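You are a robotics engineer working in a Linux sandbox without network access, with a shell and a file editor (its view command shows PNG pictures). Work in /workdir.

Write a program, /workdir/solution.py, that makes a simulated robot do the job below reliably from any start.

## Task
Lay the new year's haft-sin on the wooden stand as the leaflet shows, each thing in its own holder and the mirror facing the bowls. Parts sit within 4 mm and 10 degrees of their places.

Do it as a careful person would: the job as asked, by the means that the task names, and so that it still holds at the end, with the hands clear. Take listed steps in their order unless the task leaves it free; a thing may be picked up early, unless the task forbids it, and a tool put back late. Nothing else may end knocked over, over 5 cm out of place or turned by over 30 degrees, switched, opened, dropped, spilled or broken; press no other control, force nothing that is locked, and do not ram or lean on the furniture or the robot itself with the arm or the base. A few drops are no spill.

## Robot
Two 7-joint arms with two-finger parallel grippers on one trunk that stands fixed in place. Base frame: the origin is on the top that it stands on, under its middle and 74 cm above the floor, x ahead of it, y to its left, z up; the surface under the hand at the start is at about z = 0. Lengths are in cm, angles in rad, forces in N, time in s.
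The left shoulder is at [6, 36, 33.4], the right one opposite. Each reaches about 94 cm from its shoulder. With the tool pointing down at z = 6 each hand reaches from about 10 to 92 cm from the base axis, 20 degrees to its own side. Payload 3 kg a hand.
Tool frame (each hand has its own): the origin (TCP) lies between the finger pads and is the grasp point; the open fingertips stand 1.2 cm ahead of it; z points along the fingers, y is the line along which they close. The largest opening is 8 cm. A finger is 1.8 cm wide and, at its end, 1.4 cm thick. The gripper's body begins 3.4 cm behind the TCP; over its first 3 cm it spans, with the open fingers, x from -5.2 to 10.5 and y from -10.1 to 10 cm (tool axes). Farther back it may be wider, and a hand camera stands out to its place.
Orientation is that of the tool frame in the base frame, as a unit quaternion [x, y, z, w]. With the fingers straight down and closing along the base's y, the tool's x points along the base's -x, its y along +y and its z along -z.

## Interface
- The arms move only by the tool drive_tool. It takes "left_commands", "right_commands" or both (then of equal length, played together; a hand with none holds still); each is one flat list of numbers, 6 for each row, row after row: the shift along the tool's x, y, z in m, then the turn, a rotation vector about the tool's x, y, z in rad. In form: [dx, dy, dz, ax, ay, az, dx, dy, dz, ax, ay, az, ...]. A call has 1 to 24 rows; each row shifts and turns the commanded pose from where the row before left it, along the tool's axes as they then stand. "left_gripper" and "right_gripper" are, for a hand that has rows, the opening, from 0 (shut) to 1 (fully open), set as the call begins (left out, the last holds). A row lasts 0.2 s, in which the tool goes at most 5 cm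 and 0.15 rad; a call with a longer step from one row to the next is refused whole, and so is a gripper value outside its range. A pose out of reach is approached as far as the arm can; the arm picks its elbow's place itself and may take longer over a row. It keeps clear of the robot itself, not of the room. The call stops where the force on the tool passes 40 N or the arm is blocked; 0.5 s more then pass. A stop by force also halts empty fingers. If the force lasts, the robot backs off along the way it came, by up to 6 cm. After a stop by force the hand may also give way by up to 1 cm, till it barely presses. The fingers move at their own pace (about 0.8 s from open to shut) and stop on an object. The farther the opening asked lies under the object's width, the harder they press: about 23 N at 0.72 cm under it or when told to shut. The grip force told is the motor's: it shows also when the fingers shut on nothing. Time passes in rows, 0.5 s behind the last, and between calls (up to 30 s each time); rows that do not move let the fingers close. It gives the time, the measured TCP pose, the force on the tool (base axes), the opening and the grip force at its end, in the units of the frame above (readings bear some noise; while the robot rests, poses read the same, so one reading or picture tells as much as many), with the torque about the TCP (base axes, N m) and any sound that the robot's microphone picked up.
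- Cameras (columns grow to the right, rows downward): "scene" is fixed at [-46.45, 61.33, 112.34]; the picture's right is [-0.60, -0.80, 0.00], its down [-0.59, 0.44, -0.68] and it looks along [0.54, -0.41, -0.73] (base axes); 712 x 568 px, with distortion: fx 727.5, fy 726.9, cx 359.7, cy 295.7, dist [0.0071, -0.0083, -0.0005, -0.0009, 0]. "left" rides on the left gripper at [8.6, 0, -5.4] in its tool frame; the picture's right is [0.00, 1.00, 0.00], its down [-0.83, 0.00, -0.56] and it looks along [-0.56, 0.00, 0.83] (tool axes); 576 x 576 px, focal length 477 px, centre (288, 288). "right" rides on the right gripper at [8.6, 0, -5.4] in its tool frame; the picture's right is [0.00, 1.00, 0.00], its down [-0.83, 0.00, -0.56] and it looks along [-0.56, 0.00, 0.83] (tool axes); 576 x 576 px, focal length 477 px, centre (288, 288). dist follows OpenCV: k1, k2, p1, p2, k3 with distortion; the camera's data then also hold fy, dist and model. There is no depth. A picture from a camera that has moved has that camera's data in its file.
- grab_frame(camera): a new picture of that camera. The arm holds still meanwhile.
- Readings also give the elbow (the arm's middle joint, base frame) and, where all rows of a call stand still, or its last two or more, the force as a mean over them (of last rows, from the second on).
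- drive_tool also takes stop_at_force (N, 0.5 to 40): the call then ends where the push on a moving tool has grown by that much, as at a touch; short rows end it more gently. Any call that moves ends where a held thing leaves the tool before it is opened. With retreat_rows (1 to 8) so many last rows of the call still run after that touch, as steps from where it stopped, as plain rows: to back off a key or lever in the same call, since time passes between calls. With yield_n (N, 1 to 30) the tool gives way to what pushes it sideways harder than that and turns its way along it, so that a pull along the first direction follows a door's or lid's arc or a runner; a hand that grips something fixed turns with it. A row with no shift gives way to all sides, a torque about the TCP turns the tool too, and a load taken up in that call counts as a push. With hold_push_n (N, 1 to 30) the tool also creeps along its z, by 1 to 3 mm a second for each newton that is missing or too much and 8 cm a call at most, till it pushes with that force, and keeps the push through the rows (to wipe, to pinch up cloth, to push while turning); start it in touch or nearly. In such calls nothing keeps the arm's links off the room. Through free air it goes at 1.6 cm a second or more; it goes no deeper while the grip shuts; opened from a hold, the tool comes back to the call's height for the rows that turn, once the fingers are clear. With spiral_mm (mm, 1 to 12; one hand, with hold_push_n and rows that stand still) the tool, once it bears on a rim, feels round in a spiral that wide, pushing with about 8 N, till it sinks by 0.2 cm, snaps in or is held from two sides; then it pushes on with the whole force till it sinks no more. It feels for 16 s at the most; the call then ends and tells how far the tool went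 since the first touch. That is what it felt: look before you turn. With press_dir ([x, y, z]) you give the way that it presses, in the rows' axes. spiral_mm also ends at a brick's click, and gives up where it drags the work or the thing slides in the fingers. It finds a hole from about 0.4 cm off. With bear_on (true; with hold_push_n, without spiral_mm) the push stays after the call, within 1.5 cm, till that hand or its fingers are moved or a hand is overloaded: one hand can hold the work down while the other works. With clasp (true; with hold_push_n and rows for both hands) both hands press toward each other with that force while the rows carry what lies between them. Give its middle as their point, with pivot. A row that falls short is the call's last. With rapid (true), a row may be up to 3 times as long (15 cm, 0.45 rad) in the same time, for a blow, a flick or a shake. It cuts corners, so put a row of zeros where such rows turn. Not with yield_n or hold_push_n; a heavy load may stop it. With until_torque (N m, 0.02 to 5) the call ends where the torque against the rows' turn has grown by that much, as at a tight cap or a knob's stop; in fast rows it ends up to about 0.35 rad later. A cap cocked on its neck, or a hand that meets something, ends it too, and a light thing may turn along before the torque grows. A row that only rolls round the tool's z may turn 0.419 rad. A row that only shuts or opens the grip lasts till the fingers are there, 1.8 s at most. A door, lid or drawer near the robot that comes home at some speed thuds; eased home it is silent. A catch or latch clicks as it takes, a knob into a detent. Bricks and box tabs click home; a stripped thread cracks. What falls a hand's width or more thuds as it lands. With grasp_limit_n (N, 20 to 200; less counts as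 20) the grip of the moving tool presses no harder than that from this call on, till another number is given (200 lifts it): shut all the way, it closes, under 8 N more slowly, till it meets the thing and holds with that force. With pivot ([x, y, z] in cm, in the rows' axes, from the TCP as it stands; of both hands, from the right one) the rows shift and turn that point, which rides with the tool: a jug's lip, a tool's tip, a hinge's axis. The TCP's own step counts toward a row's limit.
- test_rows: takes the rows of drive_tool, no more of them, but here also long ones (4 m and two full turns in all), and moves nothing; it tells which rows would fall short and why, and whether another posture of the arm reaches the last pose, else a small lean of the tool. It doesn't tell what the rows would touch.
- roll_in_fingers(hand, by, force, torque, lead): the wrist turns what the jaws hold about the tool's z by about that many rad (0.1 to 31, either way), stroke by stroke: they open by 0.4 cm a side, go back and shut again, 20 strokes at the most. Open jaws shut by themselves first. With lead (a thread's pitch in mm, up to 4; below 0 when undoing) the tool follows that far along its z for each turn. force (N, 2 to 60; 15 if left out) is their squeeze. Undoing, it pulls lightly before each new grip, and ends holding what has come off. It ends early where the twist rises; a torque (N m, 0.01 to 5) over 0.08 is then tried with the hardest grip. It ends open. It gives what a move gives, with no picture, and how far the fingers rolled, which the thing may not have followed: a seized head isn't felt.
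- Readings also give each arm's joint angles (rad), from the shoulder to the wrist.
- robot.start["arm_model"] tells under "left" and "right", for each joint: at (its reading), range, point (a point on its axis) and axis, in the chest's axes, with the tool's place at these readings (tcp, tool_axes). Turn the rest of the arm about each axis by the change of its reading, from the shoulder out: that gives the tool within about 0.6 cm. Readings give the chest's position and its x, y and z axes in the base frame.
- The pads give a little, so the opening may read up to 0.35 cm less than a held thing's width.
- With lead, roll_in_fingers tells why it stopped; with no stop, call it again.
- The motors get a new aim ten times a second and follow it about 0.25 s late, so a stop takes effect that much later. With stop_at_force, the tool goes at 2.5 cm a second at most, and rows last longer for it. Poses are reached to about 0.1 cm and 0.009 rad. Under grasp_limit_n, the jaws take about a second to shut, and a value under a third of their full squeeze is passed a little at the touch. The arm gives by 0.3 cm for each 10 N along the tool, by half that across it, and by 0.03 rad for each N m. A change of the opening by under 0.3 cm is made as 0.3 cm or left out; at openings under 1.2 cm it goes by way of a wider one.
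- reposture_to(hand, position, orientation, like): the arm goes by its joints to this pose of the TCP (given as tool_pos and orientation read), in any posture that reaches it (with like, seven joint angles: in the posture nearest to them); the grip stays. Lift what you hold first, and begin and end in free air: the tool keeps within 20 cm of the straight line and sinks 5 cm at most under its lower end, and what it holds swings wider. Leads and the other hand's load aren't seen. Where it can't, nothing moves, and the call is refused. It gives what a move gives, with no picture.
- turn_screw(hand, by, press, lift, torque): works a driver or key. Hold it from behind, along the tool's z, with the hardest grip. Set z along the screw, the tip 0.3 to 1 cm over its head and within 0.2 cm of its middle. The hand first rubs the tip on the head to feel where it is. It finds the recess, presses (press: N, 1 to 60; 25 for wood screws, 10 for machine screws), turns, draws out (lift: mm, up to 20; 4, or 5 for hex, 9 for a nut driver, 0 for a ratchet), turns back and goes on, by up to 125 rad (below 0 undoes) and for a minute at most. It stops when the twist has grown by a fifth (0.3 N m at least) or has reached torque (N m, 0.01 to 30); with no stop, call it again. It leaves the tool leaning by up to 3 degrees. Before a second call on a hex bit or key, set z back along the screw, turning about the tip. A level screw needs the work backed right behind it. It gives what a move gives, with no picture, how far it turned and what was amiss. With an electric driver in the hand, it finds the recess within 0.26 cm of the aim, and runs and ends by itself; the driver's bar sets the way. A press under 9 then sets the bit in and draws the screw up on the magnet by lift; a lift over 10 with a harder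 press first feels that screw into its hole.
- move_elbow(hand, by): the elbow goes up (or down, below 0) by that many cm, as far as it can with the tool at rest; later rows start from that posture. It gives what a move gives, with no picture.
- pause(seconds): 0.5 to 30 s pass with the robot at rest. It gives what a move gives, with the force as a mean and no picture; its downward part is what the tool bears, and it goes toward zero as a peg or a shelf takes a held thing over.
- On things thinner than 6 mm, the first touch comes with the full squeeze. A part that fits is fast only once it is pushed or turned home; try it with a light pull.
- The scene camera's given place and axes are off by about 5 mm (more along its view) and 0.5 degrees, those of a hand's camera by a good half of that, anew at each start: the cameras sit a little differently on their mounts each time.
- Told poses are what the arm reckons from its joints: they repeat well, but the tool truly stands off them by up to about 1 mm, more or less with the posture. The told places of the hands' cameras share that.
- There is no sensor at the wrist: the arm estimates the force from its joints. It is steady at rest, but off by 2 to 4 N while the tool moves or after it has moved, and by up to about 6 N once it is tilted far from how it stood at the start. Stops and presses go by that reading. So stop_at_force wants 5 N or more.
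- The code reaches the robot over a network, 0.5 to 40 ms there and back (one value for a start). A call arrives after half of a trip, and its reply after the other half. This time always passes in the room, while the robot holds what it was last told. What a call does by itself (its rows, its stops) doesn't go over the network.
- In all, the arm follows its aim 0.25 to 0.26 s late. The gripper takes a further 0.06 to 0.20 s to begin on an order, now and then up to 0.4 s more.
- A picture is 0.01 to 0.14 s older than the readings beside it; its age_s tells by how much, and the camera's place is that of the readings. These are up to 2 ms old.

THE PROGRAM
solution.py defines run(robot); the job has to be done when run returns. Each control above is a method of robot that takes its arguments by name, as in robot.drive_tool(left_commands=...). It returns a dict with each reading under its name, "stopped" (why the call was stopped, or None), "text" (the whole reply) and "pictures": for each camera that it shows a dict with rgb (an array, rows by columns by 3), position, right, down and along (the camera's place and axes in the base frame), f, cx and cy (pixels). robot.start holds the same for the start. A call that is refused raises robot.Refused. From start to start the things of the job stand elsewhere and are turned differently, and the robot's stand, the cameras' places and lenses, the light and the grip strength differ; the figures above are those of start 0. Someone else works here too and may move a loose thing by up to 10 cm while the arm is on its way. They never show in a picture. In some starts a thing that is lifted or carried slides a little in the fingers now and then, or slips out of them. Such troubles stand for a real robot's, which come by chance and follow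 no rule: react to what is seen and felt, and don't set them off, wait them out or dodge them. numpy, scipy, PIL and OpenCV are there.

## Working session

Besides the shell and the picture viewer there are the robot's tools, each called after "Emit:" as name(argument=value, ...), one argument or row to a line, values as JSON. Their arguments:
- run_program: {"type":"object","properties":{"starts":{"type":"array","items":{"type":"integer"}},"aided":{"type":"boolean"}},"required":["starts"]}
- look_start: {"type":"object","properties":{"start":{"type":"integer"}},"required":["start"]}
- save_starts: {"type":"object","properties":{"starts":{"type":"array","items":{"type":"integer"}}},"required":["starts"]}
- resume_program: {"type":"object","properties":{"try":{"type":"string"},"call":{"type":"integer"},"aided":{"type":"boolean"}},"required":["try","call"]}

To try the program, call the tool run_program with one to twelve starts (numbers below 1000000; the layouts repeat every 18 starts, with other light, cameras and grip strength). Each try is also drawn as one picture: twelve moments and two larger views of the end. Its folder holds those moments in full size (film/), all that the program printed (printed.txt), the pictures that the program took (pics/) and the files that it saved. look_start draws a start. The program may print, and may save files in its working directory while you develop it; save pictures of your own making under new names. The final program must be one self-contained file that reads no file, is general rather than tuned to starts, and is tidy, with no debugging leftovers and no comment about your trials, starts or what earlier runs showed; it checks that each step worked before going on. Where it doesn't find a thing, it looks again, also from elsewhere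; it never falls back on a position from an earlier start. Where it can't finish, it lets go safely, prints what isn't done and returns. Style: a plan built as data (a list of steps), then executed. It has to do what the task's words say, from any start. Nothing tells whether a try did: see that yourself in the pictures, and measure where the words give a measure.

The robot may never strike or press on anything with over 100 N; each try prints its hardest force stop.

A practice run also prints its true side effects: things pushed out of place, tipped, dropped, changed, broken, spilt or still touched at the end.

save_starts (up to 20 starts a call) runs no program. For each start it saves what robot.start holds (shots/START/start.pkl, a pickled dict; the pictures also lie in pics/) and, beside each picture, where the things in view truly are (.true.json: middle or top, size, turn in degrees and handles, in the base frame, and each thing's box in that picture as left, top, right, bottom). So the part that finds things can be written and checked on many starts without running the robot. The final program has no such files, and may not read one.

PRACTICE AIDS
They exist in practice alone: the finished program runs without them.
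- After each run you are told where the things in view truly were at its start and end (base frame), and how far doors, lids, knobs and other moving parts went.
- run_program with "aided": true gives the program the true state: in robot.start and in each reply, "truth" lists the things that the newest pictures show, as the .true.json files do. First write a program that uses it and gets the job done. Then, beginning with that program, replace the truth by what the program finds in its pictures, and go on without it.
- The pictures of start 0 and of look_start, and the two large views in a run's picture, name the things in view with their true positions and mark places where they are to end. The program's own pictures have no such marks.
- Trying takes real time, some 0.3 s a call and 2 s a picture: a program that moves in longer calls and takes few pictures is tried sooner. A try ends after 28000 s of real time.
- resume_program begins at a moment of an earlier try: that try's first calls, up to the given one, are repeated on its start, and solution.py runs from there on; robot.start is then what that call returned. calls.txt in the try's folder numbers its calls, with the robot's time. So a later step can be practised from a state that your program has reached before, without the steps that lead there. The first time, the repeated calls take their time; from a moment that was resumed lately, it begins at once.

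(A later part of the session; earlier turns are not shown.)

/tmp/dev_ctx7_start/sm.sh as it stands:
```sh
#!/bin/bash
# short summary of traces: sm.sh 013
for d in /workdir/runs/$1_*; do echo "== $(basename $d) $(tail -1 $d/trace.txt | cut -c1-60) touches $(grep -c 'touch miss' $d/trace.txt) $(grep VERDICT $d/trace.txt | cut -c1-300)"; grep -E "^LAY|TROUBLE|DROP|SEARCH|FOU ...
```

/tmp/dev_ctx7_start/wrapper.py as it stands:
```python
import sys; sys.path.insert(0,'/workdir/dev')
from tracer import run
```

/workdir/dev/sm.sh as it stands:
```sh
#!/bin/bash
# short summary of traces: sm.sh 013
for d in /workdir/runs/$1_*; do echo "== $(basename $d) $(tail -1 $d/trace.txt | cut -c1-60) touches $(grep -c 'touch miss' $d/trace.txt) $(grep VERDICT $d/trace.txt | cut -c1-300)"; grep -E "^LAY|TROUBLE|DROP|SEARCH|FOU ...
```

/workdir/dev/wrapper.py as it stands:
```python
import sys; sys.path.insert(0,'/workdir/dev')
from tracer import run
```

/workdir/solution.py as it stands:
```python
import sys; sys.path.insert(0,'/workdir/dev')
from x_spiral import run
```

View /workdir/dev/a.png

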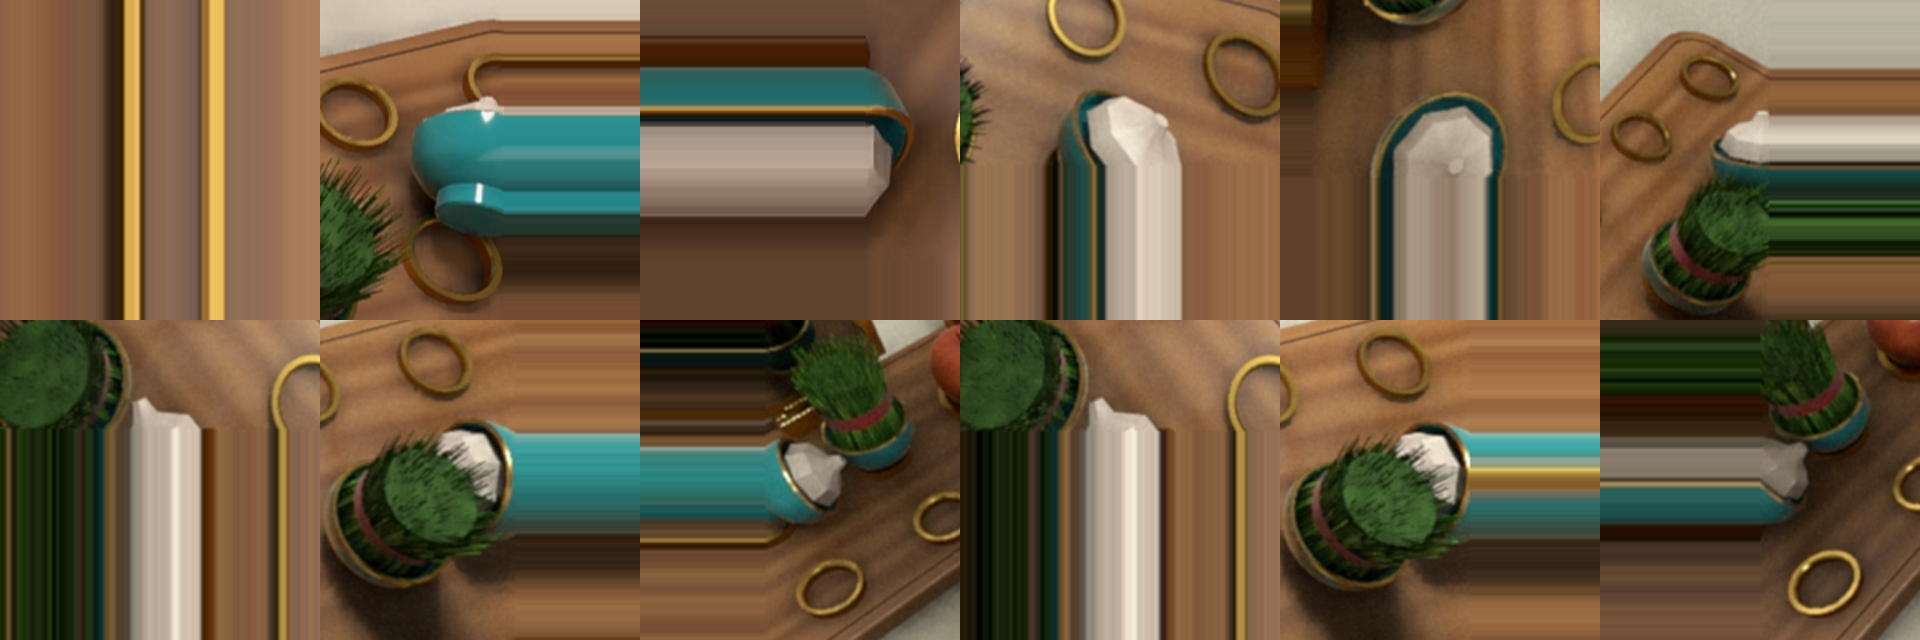

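```bash
cd /workdir; cp dev/wrapper.py solution.py
```

```text
(no output)
```

Emit:
run_program(
  starts=[8,15,16,17,13,1],
  aided=true,
)

```text
start 8: the program ran to its end; ended at 1041 s after 622 calls; force stops 0; side effects: none; picture: runs/027_start8/film.png
truly, at the start (base frame, cm): sumac bowl middle [15.5, -67.3, 2.3], turned 118.0 degrees; samanu bowl middle [24.1, 25.6, 2.0], turned -133.0 degrees; coin bowl middle [30.7, -69.8, 2.0], turned -56.0 degrees; oleaster bowl middle [15.1, 11.9, 2.4], turned -169.0 degrees; vinegar bowl middle [50.1, -37.2, 1.8], turned 76.0 degrees; garlic bowl middle [21.5, -52.1, 2.9], turned 41.0 degrees; wheatgrass bowl middle [65.5, -6.4, 4.4], turned 50.0 degrees; small apple middle [33.4, 14.6, 2.6], turned 105.0 degrees; brass mirror middle [44.1, 14.0, 9.1], turned -87.0 degrees; red taper candle middle [40.7, 20.3, 6.3], turned -87.0 degrees; blue wooden egg middle [34.3, -45.6, 2.7], turned 36.0 degrees; red taper candle middle [41.4, 7.3, 6.3], turned -87.0 degrees; yellow wooden egg middle [50.9, -47.3, 2.7], turned -96.0 degrees; egg rest middle [43.0, -51.5, 1.0], turned -90.0 degrees; leaflet middle [65.6, -45.1, 13.3], turned -88.0 degrees; candle holder middle [42.3, 13.9, 1.4], turned -87.0 degrees
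truly, at the end (base frame, cm): sumac bowl middle [27.6, -4.0, 4.1], turned -104.0 degrees; samanu bowl middle [26.9, -12.0, 3.8], turned -97.0 degrees; coin bowl middle [26.5, -20.0, 3.8], turned -59.0 degrees; oleaster bowl middle [26.8, -28.0, 4.2], turned -80.0 degrees; vinegar bowl middle [27.6, -36.0, 3.6], turned 78.0 degrees; garlic bowl middle [34.6, -11.5, 4.7], turned -72.0 degrees; wheatgrass bowl middle [34.2, -20.0, 6.2], turned 29.0 degrees; small apple middle [34.5, -28.6, 4.4], turned 13.0 degrees; brass mirror middle [41.2, -20.0, 10.1], turned -90.0 degrees; red taper candle middle [40.8, -31.5, 7.3], turned 151.0 degrees; blue wooden egg middle [34.9, -3.5, 4.5], turned 176.0 degrees; red taper candle middle [40.8, -8.5, 7.3], turned -99.0 degrees; yellow wooden egg middle [35.0, -36.5, 4.5], turned 0.0 degrees

start 15: the program ran to its end; ended at 923 s after 578 calls; force stops 0; side effects: none; picture: runs/027_start15/film.png
truly, at the start (base frame, cm): sumac bowl middle [10.9, -21.0, 2.3], turned 44.0 degrees; samanu bowl middle [31.1, 35.7, 2.0], turned -138.0 degrees; coin bowl middle [17.1, -45.8, 2.0], turned -99.0 degrees; oleaster bowl middle [11.4, 13.5, 2.4], turned -44.0 degrees; vinegar bowl middle [39.1, -57.7, 1.8], turned 149.0 degrees; garlic bowl middle [32.4, -46.4, 2.9], turned 164.0 degrees; wheatgrass bowl middle [48.7, 38.5, 4.4], turned -36.0 degrees; small apple middle [56.4, 14.5, 2.6], turned 45.0 degrees; brass mirror middle [43.2, 20.7, 9.1], turned -103.0 degrees; red taper candle middle [41.7, 27.7, 6.3], turned -103.0 degrees; blue wooden egg middle [48.9, -37.0, 2.7], turned 50.0 degrees; red taper candle middle [38.8, 15.1, 6.3], turned -103.0 degrees; yellow wooden egg middle [49.1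, -24.1, 2.7], turned -63.0 degrees; leaflet middle [64.4, -33.7, 13.3], turned -89.0 degrees; wooden stand middle [33.2, -10.0, 2.1], turned -90.0 degrees; candle holder middle [41.4, 21.1, 1.4], turned -103.0 degrees
truly, at the end (base frame, cm): sumac bowl middle [27.6, 6.1, 4.1], turned 35.0 degrees; samanu bowl middle [26.8, -2.1, 3.8], turned 22.0 degrees; coin bowl middle [26.4, -10.1, 3.8], turned 33.0 degrees; vinegar bowl middle [27.5, -25.9, 3.6], turned -154.0 degrees; garlic bowl middle [34.5, -1.6, 4.7], turned -9.0 degrees; wheatgrass bowl middle [34.3, -10.0, 6.2], turned -171.0 degrees; red taper candle middle [40.8, -21.5, 7.3], turned -140.0 degrees; blue wooden egg middle [35.0, 6.4, 4.5], turned 126.0 degrees; yellow wooden egg middle [35.1, -26.6, 4.5], turned -154.0 degrees

start 16: the program ran to its end; ended at 1153 s after 703 calls; force stops 1, the hardest at 42 N; side effects: none; picture: runs/027_start16/film.png
truly, at the start (base frame, cm): sumac bowl middle [27.3, -45.6, 2.3], turned -44.0 degrees; samanu bowl middle [24.3, 36.9, 2.0], turned -87.0 degrees; coin bowl middle [16.7, -15.2, 2.0], turned 146.0 degrees; oleaster bowl middle [21.1, 25.2, 2.4], turned 93.0 degrees; vinegar bowl middle [25.5, -30.1, 1.8], turned 19.0 degrees; garlic bowl middle [42.7, -47.4, 2.9], turned 74.0 degrees; wheatgrass bowl middle [64.3, 21.1, 4.4], turned 115.0 degrees; small apple middle [52.5, 8.1, 2.6], turned -53.0 degrees; brass mirror middle [44.9, 32.4, 9.1], turned -92.0 degrees; red taper candle middle [42.1, 39.0, 6.3], turned -92.0 degrees; blue wooden egg middle [48.3, -9.7, 2.7], turned 154.0 degrees; red taper candle middle [41.7, 26.0, 6.3], turned -92.0 degrees; yellow wooden egg middle [50.5, -43.2, 2.7], turned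 96.0 degrees; leaflet middle [65.6, -28.5, 13.3], turned -90.0 degrees; candle holder middle [43.1, 32.4, 1.4], turned -92.0 degrees; egg rest middle [43.0, -31.5, 1.0], turned -90.0 degrees
truly, at the end (base frame, cm): sumac bowl middle [27.5, 16.1, 4.1], turned -150.0 degrees; samanu bowl middle [26.8, 7.9, 3.8], turned 113.0 degrees; coin bowl middle [26.5, 0.0, 3.8], turned 32.0 degrees; oleaster bowl middle [26.8, -8.1, 4.2], turned -86.0 degrees; vinegar bowl middle [27.4, -16.0, 3.6], turned -41.0 degrees; garlic bowl middle [34.5, 8.6, 4.7], turned -126.0 degrees; wheatgrass bowl middle [34.2, 0.0, 6.2], turned -155.0 degrees; small apple middle [34.4, -8.6, 4.4], turned 103.0 degrees; brass mirror middle [41.2, 0.0, 10.1], turned -90.0 degrees; red taper candle middle [40.8, -11.5, 7.3], turned -153.0 degrees; blue wooden egg middle [35.0, 16.4, 4.5], turned 114.0 degrees; red taper candle middle [40.8, 11.5, 7.3], turned -96.0 degrees; yellow wooden egg middle [34.9, -16.4, 4.5], turned 153.0 degrees

start 17: the program ran to its end; ended at 1772 s after 1008 calls; force stops 0; side effects: none; picture: runs/027_start17/film.png
truly, at the start (base frame, cm): sumac bowl middle [17.9, -56.9, 2.3], turned 54.0 degrees; samanu bowl middle [29.2, 19.1, 2.0], turned -112.0 degrees; coin bowl middle [26.3, -53.6, 2.0], turned -179.0 degrees; oleaster bowl middle [27.2, 31.7, 2.4], turned 77.0 degrees; wheatgrass bowl middle [11.2, 7.0, 4.4], turned 28.0 degrees; small apple middle [37.6, 41.5, 2.6], turned 119.0 degrees; brass mirror middle [52.5, 13.8, 9.1], turned -96.0 degrees; red taper candle middle [50.1, 20.6, 6.3], turned -96.0 degrees; blue wooden egg middle [50.1, -23.0, 2.7], turned -8.0 degrees; red taper candle middle [48.9, 7.7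, 6.3], turned -96.0 degrees; yellow wooden egg middle [44.6, -54.0, 2.7], turned -165.0 degrees; leaflet middle [64.7, -36.9, 13.3], turned -91.0 degrees; candle holder middle [50.7, 14.0, 1.4], turned -96.0 degrees; egg rest middle [43.0, -41.5, 1.0], turned -90.0 degrees; wooden stand middle [33.2, -10.0, 2.1], turned -90.0 degrees
truly, at the end (base frame, cm): sumac bowl middle [27.6, 6.1, 4.1], turned 38.0 degrees; samanu bowl middle [26.8, -2.1, 3.8], turned -116.0 degrees; coin bowl middle [26.3, -53.6, 2.0], turned -179.0 degrees; oleaster bowl middle [27.2, 31.7, 2.4], turned 77.0 degrees; vinegar bowl middle [22.9, -40.3, 1.8], turned 148.0 degrees; garlic bowl middle [34.6, -1.6, 4.7], turned 170.0 degrees; wheatgrass bowl middle [34.2, -10.1, 6.2], turned 135.0 degrees; small apple middle [34.6, -18.5, 4.4], turned -29.0 degrees; brass mirror middle [41.2, -10.0, 10.1], turned -90.0 degrees; red taper candle middle [40.8, -21.5, 7.3], turned -176.0 degrees; blue wooden egg middle [35.0, 6.4, 4.5], turned 0.0 degrees; red taper candle middle [40.8, 1.5, 7.3], turned -107.0 degrees; yellow wooden egg middle [35.0, -26.6, 4.5], turned -121.0 degrees
Stopped: the vinegar does not come to sit in the fifth front ring.
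Not done: step 8, the vinegar into the fifth front ring.
Not done: step 8, the oleaster into the fourth front ring.
Not done: step 8, the coins into the third front ring.

start 13: the program ran to its end; ended at 890 s after 556 calls; force stops 0; side effects: none; picture: runs/027_start13/film.png
truly, at the start (base frame, cm): sumac bowl middle [17.5, 3.5, 2.3], turned 65.0 degrees; samanu bowl middle [15.0, 16.1, 2.0], turned -126.0 degrees; oleaster bowl middle [25.3, 35.6, 2.4], turned -94.0 degrees; vinegar bowl middle [30.4, -24.6, 1.8], turned 15.0 degrees; garlic bowl middle [14.3, -16.3, 2.9], turned 106.0 degrees; wheatgrass bowl middle [53.9, 24.9, 4.4], turned -15.0 degrees; small apple middle [25.0, 60.0, 2.6], turned -156.0 degrees; brass mirror middle [42.9, 44.9, 9.1], turned -58.0 degrees; red taper candle middle [36.8, 48.8, 6.3], turned -58.0 degrees; blue wooden egg middle [16.4, -5.8, 2.7], turned 112.0 degrees; red taper candle middle [43.8, 37.8, 6.3], turned -58.0 degrees; yellow wooden egg middle [49.2, -6.1, 2.7], turned 167.0 degrees; wooden stand middle [33.2, 10.0, 2.1], turned -90.0 degrees; leaflet middle [65.0, -17.9, 13.3], turned -86.0 degrees; candle holder middle [41.3, 43.9, 1.4], turned -58.0 degrees; egg rest middle [43.0, -21.5, 1.0], turned -90.0 degrees
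truly, at the end (base frame, cm): sumac bowl middle [27.6, 26.0, 4.1], turned 61.0 degrees; samanu bowl middle [26.9, 18.0, 3.8], turned 130.0 degrees; coin bowl middle [26.3, 10.2, 3.8], turned 136.0 degrees; oleaster bowl middle [26.8, 2.1, 4.2], turned -29.0 degrees; vinegar bowl middle [27.5, -6.0, 3.6], turned 20.0 degrees; garlic bowl middle [34.6, 18.5, 4.7], turned -158.0 degrees; wheatgrass bowl middle [34.2, 10.0, 6.2], turned 121.0 degrees; small apple middle [34.6, 1.7, 4.4], turned 20.0 degrees; brass mirror middle [41.2, 10.1, 10.1], turned -90.0 degrees; red taper candle middle [40.8, -1.4, 7.3], turned -118.0 degrees; blue wooden egg middle [35.0, 26.6, 4.5], turned -131.0 degrees; red taper candle middle [40.8, 21.6, 7.3], turned -81.0 degrees; yellow wooden egg middle [34.9, -6.4, 4.5], turned 75.0 degrees

start 1: the program ran to its end; ended at 1174 s after 704 calls; force stops 1, the hardest at 64 N; side effects: none; picture: runs/027_start1/film.png
truly, at the start (base frame, cm): sumac bowl middle [35.7, -37.8, 2.3], turned 8.0 degrees; samanu bowl middle [12.0, 12.5, 2.0], turned 138.0 degrees; coin bowl middle [15.0, -50.7, 2.0], turned 41.0 degrees; oleaster bowl middle [54.3, -5.5, 2.4], turned 155.0 degrees; vinegar bowl middle [45.7, -57.4, 1.8], turned 76.0 degrees; garlic bowl middle [21.4, -38.4, 2.9], turned -179.0 degrees; wheatgrass bowl middle [15.4, 2.8, 4.4], turned 23.0 degrees; small apple middle [25.4, 40.1, 2.6], turned -170.0 degrees; brass mirror middle [42.6, 23.8, 9.1], turned -65.0 degrees; red taper candle middle [37.2, 28.5, 6.3], turned -65.0 degrees; blue wooden egg middle [48.7, -16.5, 2.7], turned 69.0 degrees; red taper candle middle [42.6, 16.7, 6.3], turned -65.0 degrees; yellow wooden egg middle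 [44.8, -44.6, 3.3], turned -97.0 degrees; egg rest middle [45.3, -40.8, 1.0], turned -97.0 degrees; leaflet middle [65.7, -44.6, 13.3], turned -91.0 degrees; candle holder middle [40.9, 23.1, 1.4], turned -65.0 degrees
truly, at the end (base frame, cm): sumac bowl middle [27.5, 6.0, 4.1], turned -137.0 degrees; samanu bowl middle [26.9, -2.0, 3.8], turned -68.0 degrees; coin bowl middle [26.5, -9.9, 3.8], turned 166.0 degrees; oleaster bowl middle [26.8, -18.0, 4.2], turned 18.0 degrees; vinegar bowl middle [27.5, -25.9, 3.6], turned -72.0 degrees; garlic bowl middle [34.6, -1.5, 4.7], turned -38.0 degrees; wheatgrass bowl middle [34.1, -9.9, 6.2], turned 131.0 degrees; small apple middle [34.5, -18.5, 4.4], turned -39.0 degrees; blue wooden egg middle [35.0, 6.5, 4.5], turned 89.0 degrees
```

```bash
cd /workdir; dev/sm.sh 027 150 30
```

```text
== 027_start1 END t 1174.5 cpu 149 views 112 MB 427 touches 13 VERDICT ok [33.2, -10.0, 2.1]
LAY mirror slot t 100.4 call 75
   stopped reposture_to stopped (left hand): the force on the tool passed its limit at 64 N (the readings are from after the stop); the commanded pose
LAY apple back right ring t 300.4 call 202
   test_rows: left hand would fall short: row 17, 18 (row 17: the arm would meet the other arm; short by 1.1 cm and 0.0 rad; another posture of the ar
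  MAKE WAY
LAY samanu second front ring t 527.2 call 340
   DROP at [15.92, 9.86, 9.4]
  TROUBLE the right hand did not arrive: stopped in row 8 (right hand): the held thing left the tool; the commanded pose is now the measured one t 550
LAY inspect t 552.9 call 357
  SEARCH ('samanu',) [15.91  9.87  2.  ]
  FOUND [13.99 12.67  2.29] tilt 60 az 117 q1.00 a0.81 err [-0.01  0.07  2.28] truetilt 60 v 72
LAY samanu second front ring t 720.8 call 453
  MAKE WAY
LAY samanu second front ring t 773.2 call 474
  SEARCH ('samanu',) [57.05  8.92  2.  ]
  FOUND [57.19  9.17  1.95] tilt 0 az 0 q1.00 a0.89 err [-0.01 -0.03  0.  ] truetilt 0 v 82
LAY vinegar fifth front ring t 904.9 call 555
   stopped drive_tool stopped in row 1 (right hand): it sank and bears again, or is held from two sides; the commanded pose is now the measured one
LAY coins third front ring t 1005.3 call 616
  MAKE WAY
== 027_start13 END t 890.4 cpu 78 views 81 MB 383 touches 13 VERDICT ok [33.2, 10.1, 2.1]
LAY garlic back left ring t 359.8 call 241
  sits False garlic off [ 0.05 -0.02  0.  ] tilt 1.2 q0.00
LAY samanu second front ring t 501.5 call 334
  TROUBLE the right arm refused a move: it found no way there; nothing moved t 517.3 call 341
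  TROUBLE the right arm refused a move: it found no way there; nothing moved t 518.8 call 343
  TROUBLE the right arm refused a move: it found no way there; nothing moved t 518.8 call 344
  TROUBLE the right arm refused a move: it found no way there; nothing moved t 520.7 call 346
   NO TRAVEL right [ 1.46 -0.32 -0.01  2.04  0.08  1.45  1.11] [ 1.52  0.02 -0.21  2.12  0.23  1.08  1.13]
  TROUBLE the right arm refused a move: it found no way there; nothing moved t 522.1 call 348
  TROUBLE the right arm refused a move: it found no way there; nothing moved t 523.7 call 350
  TROUBLE the right arm refused a move: it found no way there; nothing moved t 524.6 call 352
  TROUBLE the right arm refused a move: it found no way there; nothing moved t 525.5 call 354
   NO TRAVEL right [ 1.49 -0.38 -0.    2.02  0.04  1.52  1.12] [ 1.52  0.02 -0.21  2.12  0.23  1.08  1.13]
  TROUBLE the right arm refused a move: it found no way there; nothing moved t 526.8 call 356
  TROUBLE the right arm refused a move: it found no way there; nothing moved t 527.6 call 358
  TROUBLE the right arm refused a move: it found no way there; nothing moved t 528.4 call 360
  TROUBLE the right arm refused a move: it found no way there; nothing moved t 529.2 call 362
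   NO TRAVEL right [ 1.48 -0.39  0.01  2.02  0.05  1.52  1.11] [ 1.52  0.02 -0.21  2.12  0.23  1.08  1.13]
LAY vinegar fifth front ring t 609.2 call 416
   stopped drive_tool stopped in row 1 (left hand): it sank and bears again, or is held from two sides; the commanded pose is now the measured one
LAY oleaster fourth front ring t 672.4 call 449
  MAKE WAY
== 027_start15 END t 922.8 cpu 97 views 93 MB 484 touches 14 VERDICT ok [33.2, -10.0, 2.1]
LAY wheatgrass back middle ring t 264.9 call 183
   stopped drive_tool stopped in row 1 (left hand): it sank and bears again, or is held from two sides; the commanded pose is now the measured one
LAY apple back right ring t 333.5 call 222
  sits False apple off [ 0.07 -0.06  0.  ] tilt 13.1 q0.84
  sits False apple off [-0.05 -0.16 -0.04] tilt 12.9 q1.00
LAY apple back right ring t 400.7 call 265
  SEARCH ('apple',) [ 34.48 -18.61   2.  ]
  FOUND [ 34.48 -18.64   4.37] tilt 0 az 0 q1.00 a0.91 err [-0.02 -0.04  0.  ] truetilt 0 v 48
LAY sumac first front ring t 660.8 call 424
   stopped drive_tool stopped in row 1 (left hand): it sank and bears again, or is held from two sides; the commanded pose is now the measured one
LAY coins third front ring t 787.5 call 509
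  MAKE WAY
== 027_start16 END t 1152.6 cpu 102 views 118 MB 417 touches 13 VERDICT ok [33.2, 0.0, 2.1]
LAY mirror slot t 106.5 call 76
   DROP at [44.77, 32.45, 23.26]
  TROUBLE the left hand did not arrive: stopped in row 6 (left hand): the held thing left the tool; the commanded pose is now the measured one t 125.9
LAY inspect t 128.6 call 90
  SEARCH ('mirror',) [44.8  32.45  2.  ]
  FOUND [44.74 32.43  9.1 ] tilt 0 az 0 q0.81 a0.79 err [-0.06  0.03  0.  ] truetilt 0 v 26
LAY wheatgrass back middle ring t 362.4 call 234
   stopped drive_tool stopped in row 6 (left hand): the force on the tool passed its limit at 42 N (the readings are from after the stop); the command
  TROUBLE the left hand did not arrive: stopped in row 6 (left hand): the force on the tool passed its limit at 42 N (the readings are from after the 
LAY sumac first front ring t 782.5 call 485
  TROUBLE the sumac is not under the hand t 800.7 call 497
LAY inspect t 800.7 call 497
  SEARCH ('sumac',) [ 27.29 -45.71   2.  ]
  FOUND [ 24.31 -53.49   2.25] tilt 0 az 0 q1.00 a0.75 err [0.01 0.01 0.  ] truetilt 0 v 91
== 027_start17 END t 1771.8 cpu 320 views 201 MB 471 touches 10 VERDICT BAD [33.2, -10.0, 2.1] vinegar [ -4.6 -14.3  -1.8] tilt 0 oleaster [ 0.4 49.7 -1.8] tilt 0 coins [ -0.1 -43.6  -1.8] tilt 0
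LAY wheatgrass back middle ring t 249.9 call 180
   stopped drive_tool stopped in row 1 (right hand): it sank and bears again, or is held from two sides; the commanded pose is now the measured one
LAY garlic back left ring t 369.4 call 248
   stopped drive_tool stopped in row 1 (right hand): it sank and bears again, or is held from two sides; the commanded pose is now the measured one
LAY sumac first front ring t 548.2 call 371
   stopped drive_tool stopped in row 1 (right hand): it sank and bears again, or is held from two sides; the commanded pose is now the measured one
LAY vinegar fifth front ring t 605.6 call 402
  MAKE WAY
  TROUBLE the vinegar is not where it was seen t 636.1 call 415
LAY inspect t 636.1 call 415
  SEARCH ('vinegar',) [ 22.88 -40.38   2.  ]
  FOUND [ 22.86 -40.37   1.82] tilt 0 az 0 q0.95 a0.77 err [-0.04 -0.07  0.  ] truetilt 0 v 74
LAY vinegar fifth front ring t 744.6 call 476
  MAKE WAY
  TROUBLE the vinegar is not where it was seen t 766.4 call 481
LAY inspect t 766.4 call 481
  SEARCH ('vinegar',) [ 22.86 -40.37   2.  ]
  FOUND [ 22.89 -40.36   1.82] tilt 0 az 0 q0.99 a0.80 err [-0.01 -0.06  0.  ] truetilt 0 v 90
LAY vinegar fifth front ring t 846.1 call 529
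  MAKE WAY
  TROUBLE the vinegar is not where it was seen t 875.9 call 539
LAY inspect t 875.9 call 539
  SEARCH ('vinegar',) [ 22.89 -40.36   2.  ]
  FOUND [ 22.88 -40.37   1.82] tilt 0 az 0 q0.90 a0.76 err [-0.02 -0.07  0.  ] truetilt 0 v 103
LAY vinegar fifth front ring t 957.8 call 588
  MAKE WAY
  TROUBLE the vinegar is not where it was seen t 988.0 call 598
LAY inspect t 988.0 call 598
  SEARCH ('vinegar',) [ 22.88 -40.37   2.  ]
  FOUND [ 22.88 -40.36   1.82] tilt 0 az 0 q0.97 a0.76 err [-0.02 -0.06  0.  ] truetilt 0 v 116
== 027_start8 END t 1040.8 cpu 106 views 96 MB 439 touches 13 VERDICT ok [33.2, -20.0, 2.1]
LAY apple back right ring t 304.4 call 199
  MAKE WAY
LAY apple back right ring t 350.2 call 224
  sits False apple off [-0.03 -0.05 -0.  ] tilt 10.6 q0.96
  sits False apple off [-0.1  -0.1  -0.07] tilt 9.7 q1.00
LAY apple back right ring t 427.0 call 270
  SEARCH ('apple',) [ 34.55 -28.54   2.  ]
  FOUND [ 34.46 -28.54   4.37] tilt 0 az 0 q1.00 a0.82 err [-0.04  0.06  0.  ] truetilt 0 v 46
LAY garlic back left ring t 480.0 call 301
   stopped drive_tool stopped in row 1 (right hand): it sank and bears again, or is held from two sides; the commanded pose is now the measured one
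LAY sumac first front ring t 656.6 call 411
  MAKE WAY
LAY vinegar fifth front ring t 752.3 call 464
  MAKE WAY
```

```bash
cd /workdir/runs; sed -n 1,14p 027_start1/trace.txt | cut -c1-260; grep -n -A12 "LAY wheatgrass" 027_start16/trace.txt | cut -c1-260 | head -30; sed -n 70,86p 027_start1/calls.txt | cut -c1-330
```

```text
survey t 100.4 views 16 [('samanu', np.float64(0.64)), ('coins', np.float64(0.56))] missing [] [ 33.17 -10.01   0.     0.     0.     0.07] [ 0.3  -0.17  0.03  0.24 -0.16 -0.14] [-0.5  -0.15 -0.21 -0.03 -0.02 -0.05]
LAY mirror slot t 100.4 call 75
  route mirror ('right', array([ 42.54,  23.87,  27.8 , 114.68,   0.  ]), array([ 41.17, -10.  ,  27.8 ,  90.07,   0.  ]), np.float64(5.1), 14.2, 0.0) cpu 12
   v[17] pick mirror q0.90 a0.75 change [-0.04  0.05  0.   -0.    0.27  0.38] tilt 0.6 err [-0.08  0.16  0.  ] truetilt 0
  held [-0.06 -0.   14.15] gap 0.8
   stopped reposture_to stopped (left hand): the force on the tool passed its limit at 64 N (the readings are from after the stop); the commanded pose is now the measured one
  watch True [(-1, 28)]
   v[19, 18] sight_in_hand mirror q1.00 a0.90 change [-0.13  0.    0.02  0.01  0.22  0.42] tilt 0.0 err [ 0.08 -0.01  0.08] truetilt 0
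   v[19, 18] sight_in_hand mirror q1.00 a0.87 change [-0.13 -0.03  0.02  0.19  0.2   0.39] tilt 0.0 err [ 0.09 -0.01  0.09] truetilt 0
   touch miss [ 0.01 -0.01 -0.04] gap 0.8 seated
   v[20] sits mirror q0.90 a0.77 change [ 0.05  0.02  0.   -0.62  0.25  0.  ] tilt 0.7 err [0.02 0.02 0.  ] truetilt 0
  sits True mirror off [ 0.05  0.02 -0.  ] tilt 0.7 q0.90
LAY candle left socket t 173.3 call 114
  route candle ('right', array([ 42.53,  16.78,  14.  , 140.  ,   0.  ]), array([ 40.75,   1.5 ,  14.  , 132.  ,   0.  ]), np.float64(2.5), 8.0, 0.0) cpu 16
41:LAY wheatgrass back middle ring t 362.4 call 234
42-  route wheatgrass ('left', array([ 64.02,  21.53,  19.98, 120.  , -58.  ]), array([  33.87,   -0.23,   19.98, -140.  ,  -58.  ]), np.float64(7.6), 3.2, 0.0) cpu 32
43-   v[45] pick wheatgrass q1.00 a0.77 change [-0.08  0.01  0.    0.    0.    0.  ] tilt 0.0 err [-0.12  0.07  0.  ] truetilt 0
44-  held [-2.66  0.    2.2 ] gap 5.47
45-   stopped drive_tool stopped in row 6 (left hand): the force on the tool passed its limit at 42 N (the readings are from after the stop); the commanded pose is now the mea
46-  TROUBLE the left hand did not arrive: stopped in row 6 (left hand): the force on the tool passed its limit at 42 N (the readings are from after the stop); the commanded pose is now the measured one t 404.9 call 257
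47-LAY inspect t 427.0 call 266
48-   v46 stand a0.90 [-0.    0.02  0.  ]
49-   v46 stand a0.90 [0.01 0.02 0.  ]
50-   v[46, 47, 48, 49] sits candle q1.00 a0.73 change [-0.    0.03  0.   -0.06 -0.18  0.  ] tilt 0.2 err [0.01 0.06 0.  ] truetilt 0
51-  sits True candle off [-0.    0.03  0.  ] tilt 0.2 q1.00
52-   v[46, 47, 48, 49] sits candle q1.00 a0.75 change [ 0.04  0.03  0.   -0.05 -0.27  0.  ] tilt 0.3 err [0.02 0.06 0.  ] truetilt 0
53-  sits True candle off [0.04 0.03 0.  ] tilt 0.3 q1.00
--
58:LAY wheatgrass back middle ring t 469.6 call 292
59-  route wheatgrass ('left', array([ 63.97,  21.54,  19.88, 120.  , -58.  ]), array([  33.87,   -0.23,   19.88, -140.  ,  -58.  ]), np.float64(7.6), 3.2, 0.0) cpu 39
60-   v[54] pick wheatgrass q1.00 a0.74 change [0.02 0.   0.   0.   0.   0.  ] tilt 0.0 err [-0.06  0.05  0.  ] truetilt 0
61-  held [-2.72  0.    2.2 ] gap 5.46
62-  watch True [(135, 29)]
63-   v[56, 55] sight_in_hand wheatgrass q0.04 a0.55 change [ 0.03 -0.01  0.05 -0.    0.07 -0.  ] tilt 0.6 err [-0.15 -0.02  0.04] truetilt 0
64-   v[56, 55] sight_in_hand wheatgrass q0.04 a0.55 change [ 0.04 -0.    0.06  0.04  0.19 -0.02] tilt 0.6 err [-0.15 -0.03  0.05] truetilt 0
65-   touch miss [ 0.04 -0.01  0.05] gap 5.46 seated
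66-   v[57] sits wheatgrass q1.00 a0.77 change [ 0.03  0.03  0.   -0.44  0.51  0.  ] tilt 0.7 err [0.03 0.08 0.  ] truetilt 0
67-  sits True wheatgrass off [0.03 0.03 0.  ] tilt 0.7 q1.00
68-LAY apple back right ring t 531.7 call 326
69-  route apple ('left', array([ 52.44,   8.22,  18.96,  60.  , -24.  ]), array([  34.49,   -8.46,   18.96, -148.  ,  -24.  ]), np.float64(7.6), 2.8, 0.0) cpu 44
70-   v[59] pick apple q0.97 a0.68 change [-0.03  0.02  0.    0.    0.    0.  ] tilt 0.0 err [-0.07  0.06  0.  ] truetilt 0
70 96.4 s pause
71 96.4 s grab_frame
72 97.5 s reposture_to
73 99.4 s reposture_to
74 100.4 s pause
75 100.4 s grab_frame
76 109.3 s reposture_to
77 112.1 s reposture_to
78 113.8 s reposture_to
79 116.3 s reposture_to
80 118.3 s reposture_to
81 120.7 s reposture_to
82 121.5 s reposture_to
83 121.5 s test_rows
84 122.5 s pause
85 122.5 s grab_frame
86 124.4 s drive_tool
```

```bash
cd /workdir/runs; grep -n -A14 "LAY vinegar fifth front ring t 605" 027_start17/trace.txt | cut -c1-220;  grep -A22 "LAY apple back right ring t 333" 027_start15/trace.txt | cut -c1-200
```

```text
93:LAY vinegar fifth front ring t 605.6 call 402
94-  route vinegar None cpu 53
95-  MAKE WAY
96-  TROUBLE the vinegar is not where it was seen t 636.1 call 415
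97-LAY inspect t 636.1 call 415
98-   v66 stand a0.81 [0.02 0.02 0.  ]
99-   v66 stand a0.81 [-0.01 -0.01  0.  ]
100-  SEARCH ('vinegar',) [ 22.88 -40.38   2.  ]
101-  FOUND [ 22.86 -40.37   1.82] tilt 0 az 0 q0.95 a0.77 err [-0.04 -0.07  0.  ] truetilt 0 v 74
102-   v[66, 67, 68, 69] sits mirror q0.64 a0.63 change [-0.06  0.03  0.   -0.37 -0.04 -0.  ] tilt 0.4 err [0.01 0.03 0.  ] truetilt 0
103-  sits True mirror off [-0.06  0.03  0.  ] tilt 0.4 q0.64
104-   v[75, 76, 77] sits mirror q0.84 a0.59 change [-0.13  0.02 -0.01  0.22  0.81  0.  ] tilt 0.8 err [-0.12  0.05 -0.01] truetilt 0
105-  sits True mirror off [-0.19  0.05 -0.01] tilt 0.8 q0.84
106-   v[66, 67, 68, 69] sits wheatgrass q1.00 a0.70 change [ 0.05 -0.05  0.    0.02  1.8   0.  ] tilt 1.8 err [0.12 0.04 0.  ] truetilt 0
107-  sits True wheatgrass off [ 0.05 -0.05  0.  ] tilt 1.8 q1.00
LAY apple back right ring t 333.5 call 222
  route apple ('left', array([56.43, 14.38, 16.86, 40.  ,  0.  ]), array([ 34.48, -18.61,  16.86,  36.  ,   0.  ]), np.float64(7.2), 2.8, 0.0) cpu 26
   v[38] pick apple q1.00 a0.72 change [-0.03  0.02  0.    0.    0.    0.  ] tilt 0.0 err [ 0.05 -0.1   0.  ] truetilt 0
  held [0.02 0.   2.73] gap 5.42
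   v[39] sight_in_hand apple q0.74 a0.67 change [ 0.   -0.01  0.    0.   -0.    0.  ] tilt 0.0 err [-0.04 -0.1  -0.02] truetilt 0
   touch miss [ 0.06 -0.04  0.  ] gap 5.42 seated
   v[40] sits apple q0.84 a0.59 change [ 0.07 -0.06  0.    1.07 -1.08  0.  ] tilt 1.5 err [ 0.05 -0.07  0.  ] truetilt 0
  sits False apple off [ 0.07 -0.06  0.  ] tilt 13.1 q0.84
   v[41, 42, 43] sits apple q1.00 a0.91 change [-0.12 -0.1  -0.04 -0.36 -0.54 -0.  ] tilt 12.9 err [-0.07 -0.17 -0.15] truetilt 0
  sits False apple off [-0.05 -0.16 -0.04] tilt 12.9 q1.00
LAY apple back right ring t 400.7 call 265
  SEARCH ('apple',) [ 34.48 -18.61   2.  ]
  FOUND [ 34.48 -18.64   4.37] tilt 0 az 0 q1.00 a0.91 err [-0.02 -0.04  0.  ] truetilt 0 v 48
   v[49, 50, 51] sits apple q1.00 a0.94 change [ 0.   -0.09 -0.1   1.78  0.14  0.  ] tilt 1.8 err [-0.02 -0.1  -0.1 ] truetilt 0
  sits True apple off [ 0.   -0.09 -0.1 ] tilt 1.8 q1.00
LAY garlic back left ring t 451.9 call 296
  route garlic ('right', array([ 32.47, -46.46,  16.31, -40.  , -36.  ]), array([ 34.52,  -1.61,  16.31, 144.  , -36.  ]), np.float64(7.6), 3.4, 0.0) cpu 42
   v[53] pick garlic q0.97 a0.68 change [-0.01  0.03  0.    0.    0.    0.  ] tilt 0.0 err [0.02 0.01 0.  ] truetilt 0
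  held [-1.97  0.    2.82] gap 5.46
   v[54] sight_in_hand garlic q0.90 a0.80 change [ 0.2  -0.    0.    0.    1.59  0.  ] tilt 1.5 err [ 0.02 -0.03  0.13] truetilt 1
   touch miss [0.02 0.06 0.06] gap 5.46 seated
   v[55] sits garlic q0.74 a0.65 change [ 0.02 -0.06  0.    0.28 -0.32  0.  ] tilt 0.4 err [ 0.04 -0.07  0.  ] truetilt 0
  sits True garlic off [ 0.02 -0.06  0.  ] tilt 0.4 q0.74
```

```bash
cd /workdir/runs; ls 027_start1 027_start1/film; sed -n 86,114p 027_start1/calls.txt | tr '\n' ';'; echo; sed -n 245,266p 027_start16/calls.txt | tr '\n' ';'; cat 027_start1/printed.txt | head -5; cat ../dev/t_watch.py ../dev/t_plan.py
```

```text
027_start1:
calls.txt
film
film.png
pics
printed.txt
solution.py
trace.txt
views.pkl

027_start1/film:
00_0s.png
01_36s.png
02_83s.png
03_130s.png
04_182s.png
05_283s.png
06_390s.png
07_601s.png
08_707s.png
09_829s.png
10_1024s.png
11_1174s.png
86 124.4 s drive_tool;87 125.4 s pause;88 125.4 s grab_frame;89 126.2 s drive_tool;90 128.8 s drive_tool;91 129.7 s drive_tool;92 132.8 s drive_tool;93 137.4 s drive_tool;94 138.8 s drive_tool;95 143.1 s reposture_to;96 146.0 s reposture_to;97 147.4 s reposture_to;98 148.9 s reposture_to;99 149.9 s pause;100 149.9 s grab_frame;101 151.0 s pause;102 151.0 s grab_frame;103 152.4 s drive_tool;104 153.9 s drive_tool;105 158.3 s drive_tool;106 159.2 s drive_tool;107 163.3 s reposture_to;108 166.4 s reposture_to;109 168.4 s reposture_to;110 169.5 s drive_tool;111 170.4 s drive_tool;112 172.3 s drive_tool;113 173.3 s pause;114 173.3 s grab_frame;
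245 379.1 s pause;246 379.1 s grab_frame;247 382.1 s drive_tool;248 383.1 s pause;249 383.1 s grab_frame;250 384.0 s drive_tool;251 386.5 s drive_tool;252 388.1 s drive_tool;253 391.1 s drive_tool;254 395.0 s drive_tool;255 398.9 s drive_tool;256 402.9 s drive_tool;257 404.9 s drive_tool;258 406.4 s pause;259 407.3 s reposture_to;260 412.0 s drive_tool;261 416.7 s drive_tool;262 421.4 s drive_tool;263 423.1 s drive_tool;264 424.0 s drive_tool;265 425.1 s drive_tool;266 427.0 s drive_tool;from t_why import *
from multiprocessing import Pool
def go(a):
    s,name=a
    arms,things,th,goal=state(str(s),name)
    rs=plan_routes(arms,th,goal,things)
    if not rs: return f'{s} no route'
    r=rs[0]; job=Job.__new__(Job); job.arms=arms; job.things=things; arm=r.arm
    hover=shifted(r.release,3.3*UP); q=arm.chain.follow(r.joints[None],np.concatenate([r.path[:-2],hover[None]])[None])[0][0,-1]
    rd=arm.readings; rd[arm.side+'_joint angles']=q; rd[arm.side+'_tool_pos']=hover[:3,3]; rd[arm.side+'_orientation']=Rotation.from_matrix(hover[:3,:3]).as_quat(); rd[arm.side+'_finger_gap']=th.kind.width
    w=job.other(arm); rd[w.side+'_joint angles']=PARKED; th.frame=shifted(goal,3.3*UP)
    def travel(a,q):
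        def cost(way):
            own,world=job.room_along(a,way); slack=max(0.,LINK_ROOM+.5-min(world[0],world[-1])); return crowding(np.maximum(own,-1),world+slack).max()
        ok=min(cost(x) for x in joint_ways(a.joints,q))<np.inf
        if ok: rd[a.side+'_joint angles']=q
        else: fails.append(1)
        return ok
    fails=[]; job.travel=travel
    def pic(a):
        v=R(); T=a.chain.forward(a.joints[None])[0][0]; v.frame=pose(moved(T,CAMERA_AT[None])[0]); v.frame[:3,2]=T[:3,:3]@CAMERA_ALONG; return v
    hs.picture=pic
    t0=time.process_time(); V=[v.frame[:3,3] for v in job.watch(arm,th,2)]
    return f'{s} {arm.side} yaw {wrapped(r.carry[-1,3])/DEG:.0f} '+' '.join(f'(az {wrapped(np.arctan2(*(th.place-p)[1::-1])-r.carry[-1,3])/DEG:.0f} el {np.arcsin(unit(p-th.place)[2])/DEG:.0f} d {np.linalg.norm(p-th.place):.0f})' for p in V)+f' fails {len(fails)} {time.process_time()-t0:.0f}s'
if __name__=='__main__':
    with Pool(2) as p:
        for l in p.map(go,[(s,sys.argv[1]) for s in range(18) if any(NAMES[t['name']]==sys.argv[1] for t in LAY[s])],1): print(l)
from devlib import *
LAY=pickle.load(open('lay.pkl','rb'))
class R: pass
def setup(s):
    r=R(); r.start=pickle.load(open(f'/workdir/shots/{s}/start.pkl','rb')); rd=dict(r.start)
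    arms=[Arm(r,rd,x) for x in('left','right')]; things=[Thing(NAMES[t['name']],true_frame(t)) for t in LAY[s]]
    if not any(t.name=='stand' for t in things): things.append(Thing('stand',pose((33.2,0,0))))
    if not any(t.name=='leaflet' for t in things): things.append(Thing('leaflet',pose((55.5,[t for t in things if t.name=='stand'][0].place[1]-32,0))))
    return arms,things
if __name__=='__main__':
  for s in map(int,sys.argv[1:]):
    arms,things=setup(s); stand=[t for t in things if t.name=='stand'][0]; out=[]; t0=time.process_time()
    for step in PLAN:
        c=[t for t in things if t.name==step['thing'] and not t.holder]
        if not c: continue
        h=HOLDERS[step['holder']]; goal=stand.frame@pose((h.x,h.y,STAND_TOP)); th=min(c,key=lambda t:np.linalg.norm(t.place-goal[:3,3]))
        rs=plan_routes(arms,th,goal,things)
        if rs: r=rs[0]; out.append(f'{th.name[:3]} {r.arm.side[0]}{r.carry[0,4]/DEG:.0f} h{r.carry[0,2]:.0f} c{r.cost:.0f}')
        else: out.append(f'**{th.name} {th.place[:2]}')
        th.frame=goal; th.holder=step['holder']
    print(s,'%.0fs'%(time.process_time()-t0),' | '.join(out),flush=True)
```

```bash
cd /workdir; cat > dev/x_peek.py <<'E'
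import numpy as np, cv2
def run(robot):
    s=robot.start
    print('stopped',str(s.get('stopped'))[:100])
    for side in('left','right'): print(side,s[side+'_tool_pos'],s[side+'_orientation'],s[side+'_joint angles'],s[side+'_ft_force'],s[side+'_wrist_torque'])
    for c in ('scene','left','right'):
        cv2.imwrite(f'peek_{c}.png',robot.grab_frame(camera=c)['pictures'][c]['rgb'][...,::-1])
E
cp dev/x_peek.py solution.py
```

```text
(no output)
```

Emit:
resume_program(
  try="027_start1",
  call=97,
  aided=true,
)

```text
start 1: the program ran to its end; ended at 147 s after 3 calls; force stops 1, the hardest at 64 N; side effects: hs mirror is still touched; picture: runs/028_start1/film.png
truly, at the start (base frame, cm): sumac bowl middle [35.7, -37.8, 2.3], turned 8.0 degrees; samanu bowl middle [12.0, 12.5, 2.0], turned 138.0 degrees; coin bowl middle [15.0, -50.7, 2.0], turned 41.0 degrees; oleaster bowl middle [54.3, -5.5, 2.4], turned 155.0 degrees; vinegar bowl middle [45.7, -57.4, 1.8], turned 76.0 degrees; garlic bowl middle [21.4, -38.4, 2.9], turned -179.0 degrees; wheatgrass bowl middle [15.4, 2.8, 4.4], turned 23.0 degrees; small apple middle [25.4, 40.1, 2.6], turned -170.0 degrees; brass mirror middle [42.6, 23.8, 9.1], turned -65.0 degrees; red taper candle middle [37.2, 28.5, 6.3], turned -65.0 degrees; blue wooden egg middle [48.7, -16.5, 2.7], turned 69.0 degrees; red taper candle middle [42.6, 16.7, 6.3], turned -65.0 degrees; yellow wooden egg middle [44.8, -44.6, 3.3], turned -97.0 degrees; egg rest middle [45.3, -40.8, 1.0], turned -97.0 degrees; leaflet middle [65.7, -44.6, 13.3], turned -91.0 degrees; candle holder middle [40.9, 23.1, 1.4], turned -65.0 degrees
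truly, at the end (base frame, cm): sumac bowl middle [35.7, -37.8, 2.3], turned 8.0 degrees; coin bowl middle [15.0, -50.7, 2.0], turned 41.0 degrees; oleaster bowl middle [54.3, -5.5, 2.4], turned 155.0 degrees; vinegar bowl middle [45.7, -57.4, 1.8], turned 76.0 degrees; garlic bowl middle [21.4, -38.4, 2.9], turned -179.0 degrees; wheatgrass bowl middle [15.4, 2.8, 4.4], turned 23.0 degrees; small apple middle [25.4, 40.1, 2.6], turned -170.0 degrees; brass mirror middle [41.2, -10.2, 14.4], turned -89.0 degrees; red taper candle middle [37.2, 28.5, 6.3], turned -65.0 degrees; blue wooden egg middle [48.7, -16.5, 2.7], turned 69.0 degrees; red taper candle middle [42.6, 16.7, 6.3], turned -65.0 degrees; yellow wooden egg middle [44.8, -44.6, 3.3], turned -97.0 degrees; wooden stand middle [33.2, -10.0, 2.1], turned -90.0 degrees; egg rest middle [45.3, -40.8, 1.0], turned -97.0 degrees; candle holder middle [41.0, 23.1, 1.4], turned -65.0 degrees; leaflet middle [65.7, -44.6, 13.3], turned -91.0 degrees
stopped stopped (left hand): the force on the tool passed its limit at 64 N (the readings are from after the
left [15.79, -7.21, 44.99] [-0.218, 0.96, -0.052, 0.17] [1.323, -0.422, 0.138, 2.241, -0.307, 1.264, 1.984] [0.1, -0.1, -0.3] [0.1, 0.06, 0.13]
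right [41.23, -10.12, 20.2] [0.711, -0.703, 0.001, 0.001] [0.864, -0.12, -0.234, 2.583, -0.047, 0.675, -0.915] [0.6, -0.2, -1.3] [-0.03, 0.01, 0.08]
```

Emit:
resume_program(
  try="027_start16",
  call=257,
  aided=true,
)

```text
start 16: the program ran to its end; ended at 405 s after 3 calls; force stops 1, the hardest at 42 N; side effects: hs sprouts is still touched; picture: runs/029_start16/film.png
truly, at the start (base frame, cm): sumac bowl middle [27.3, -45.6, 2.3], turned -44.0 degrees; samanu bowl middle [24.3, 36.9, 2.0], turned -87.0 degrees; coin bowl middle [16.7, -15.2, 2.0], turned 146.0 degrees; oleaster bowl middle [21.1, 25.2, 2.4], turned 93.0 degrees; vinegar bowl middle [25.5, -30.1, 1.8], turned 19.0 degrees; garlic bowl middle [42.7, -47.4, 2.9], turned 74.0 degrees; wheatgrass bowl middle [64.3, 21.1, 4.4], turned 115.0 degrees; small apple middle [52.5, 8.1, 2.6], turned -53.0 degrees; brass mirror middle [44.9, 32.4, 9.1], turned -92.0 degrees; red taper candle middle [42.1, 39.0, 6.3], turned -92.0 degrees; blue wooden egg middle [48.3, -9.7, 2.7], turned 154.0 degrees; red taper candle middle [41.7, 26.0, 6.3], turned -92.0 degrees; yellow wooden egg middle [50.5, -43.2, 2.7], turned 96.0 degrees; leaflet middle [65.6, -28.5, 13.3], turned -90.0 degrees; candle holder middle [43.1, 32.4, 1.4], turned -92.0 degrees; egg rest middle [43.0, -31.5, 1.0], turned -90.0 degrees
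truly, at the end (base frame, cm): sumac bowl middle [27.3, -45.6, 2.3], turned -44.0 degrees; vinegar bowl middle [25.5, -30.1, 1.8], turned 19.0 degrees; garlic bowl middle [42.7, -47.4, 2.9], turned 74.0 degrees; wheatgrass bowl middle [34.2, -0.2, 6.8], turned -152.0 degrees; small apple middle [52.5, 8.1, 2.6], turned -53.0 degrees; brass mirror middle [41.2, 0.0, 10.1], turned -90.0 degrees; red taper candle middle [40.8, -11.5, 7.3], turned -153.0 degrees; blue wooden egg middle [48.3, -9.7, 2.7], turned 154.0 degrees; red taper candle middle [40.8, 11.5, 7.3], turned -96.0 degrees; yellow wooden egg middle [50.5, -43.2, 2.7], turned 96.0 degrees; wooden stand middle [33.2, 0.0, 2.1], turned -90.0 degrees; egg rest middle [43.0, -31.5, 1.0], turned -90.0 degrees; candle holder middle [43.0, 32.4, 1.4], turned -92.0 degrees; leaflet middle [65.6, -28.5, 13.3], turned -90.0 degrees
stopped stopped in row 6 (left hand): the force on the tool passed its limit at 42 N (the readings are from 
left [33.84, -0.84, 10.66] [0.82, 0.299, 0.459, -0.169] [0.642, 0.517, 0.613, 2.229, -1.194, 1.454, -0.37] [-1.1, 2.9, -3.3] [-0.03, -0.22, -0.09]
right [9.76, -88.57, 38.58] [0.364, 0.928, 0.072, -0.035] [-1.339, 0.002, -0.161, 1.897, 0.0, 1.403, -0.752] [2.5, 0.0, -0.6] [-0.19, 0.32, -0.03]
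```

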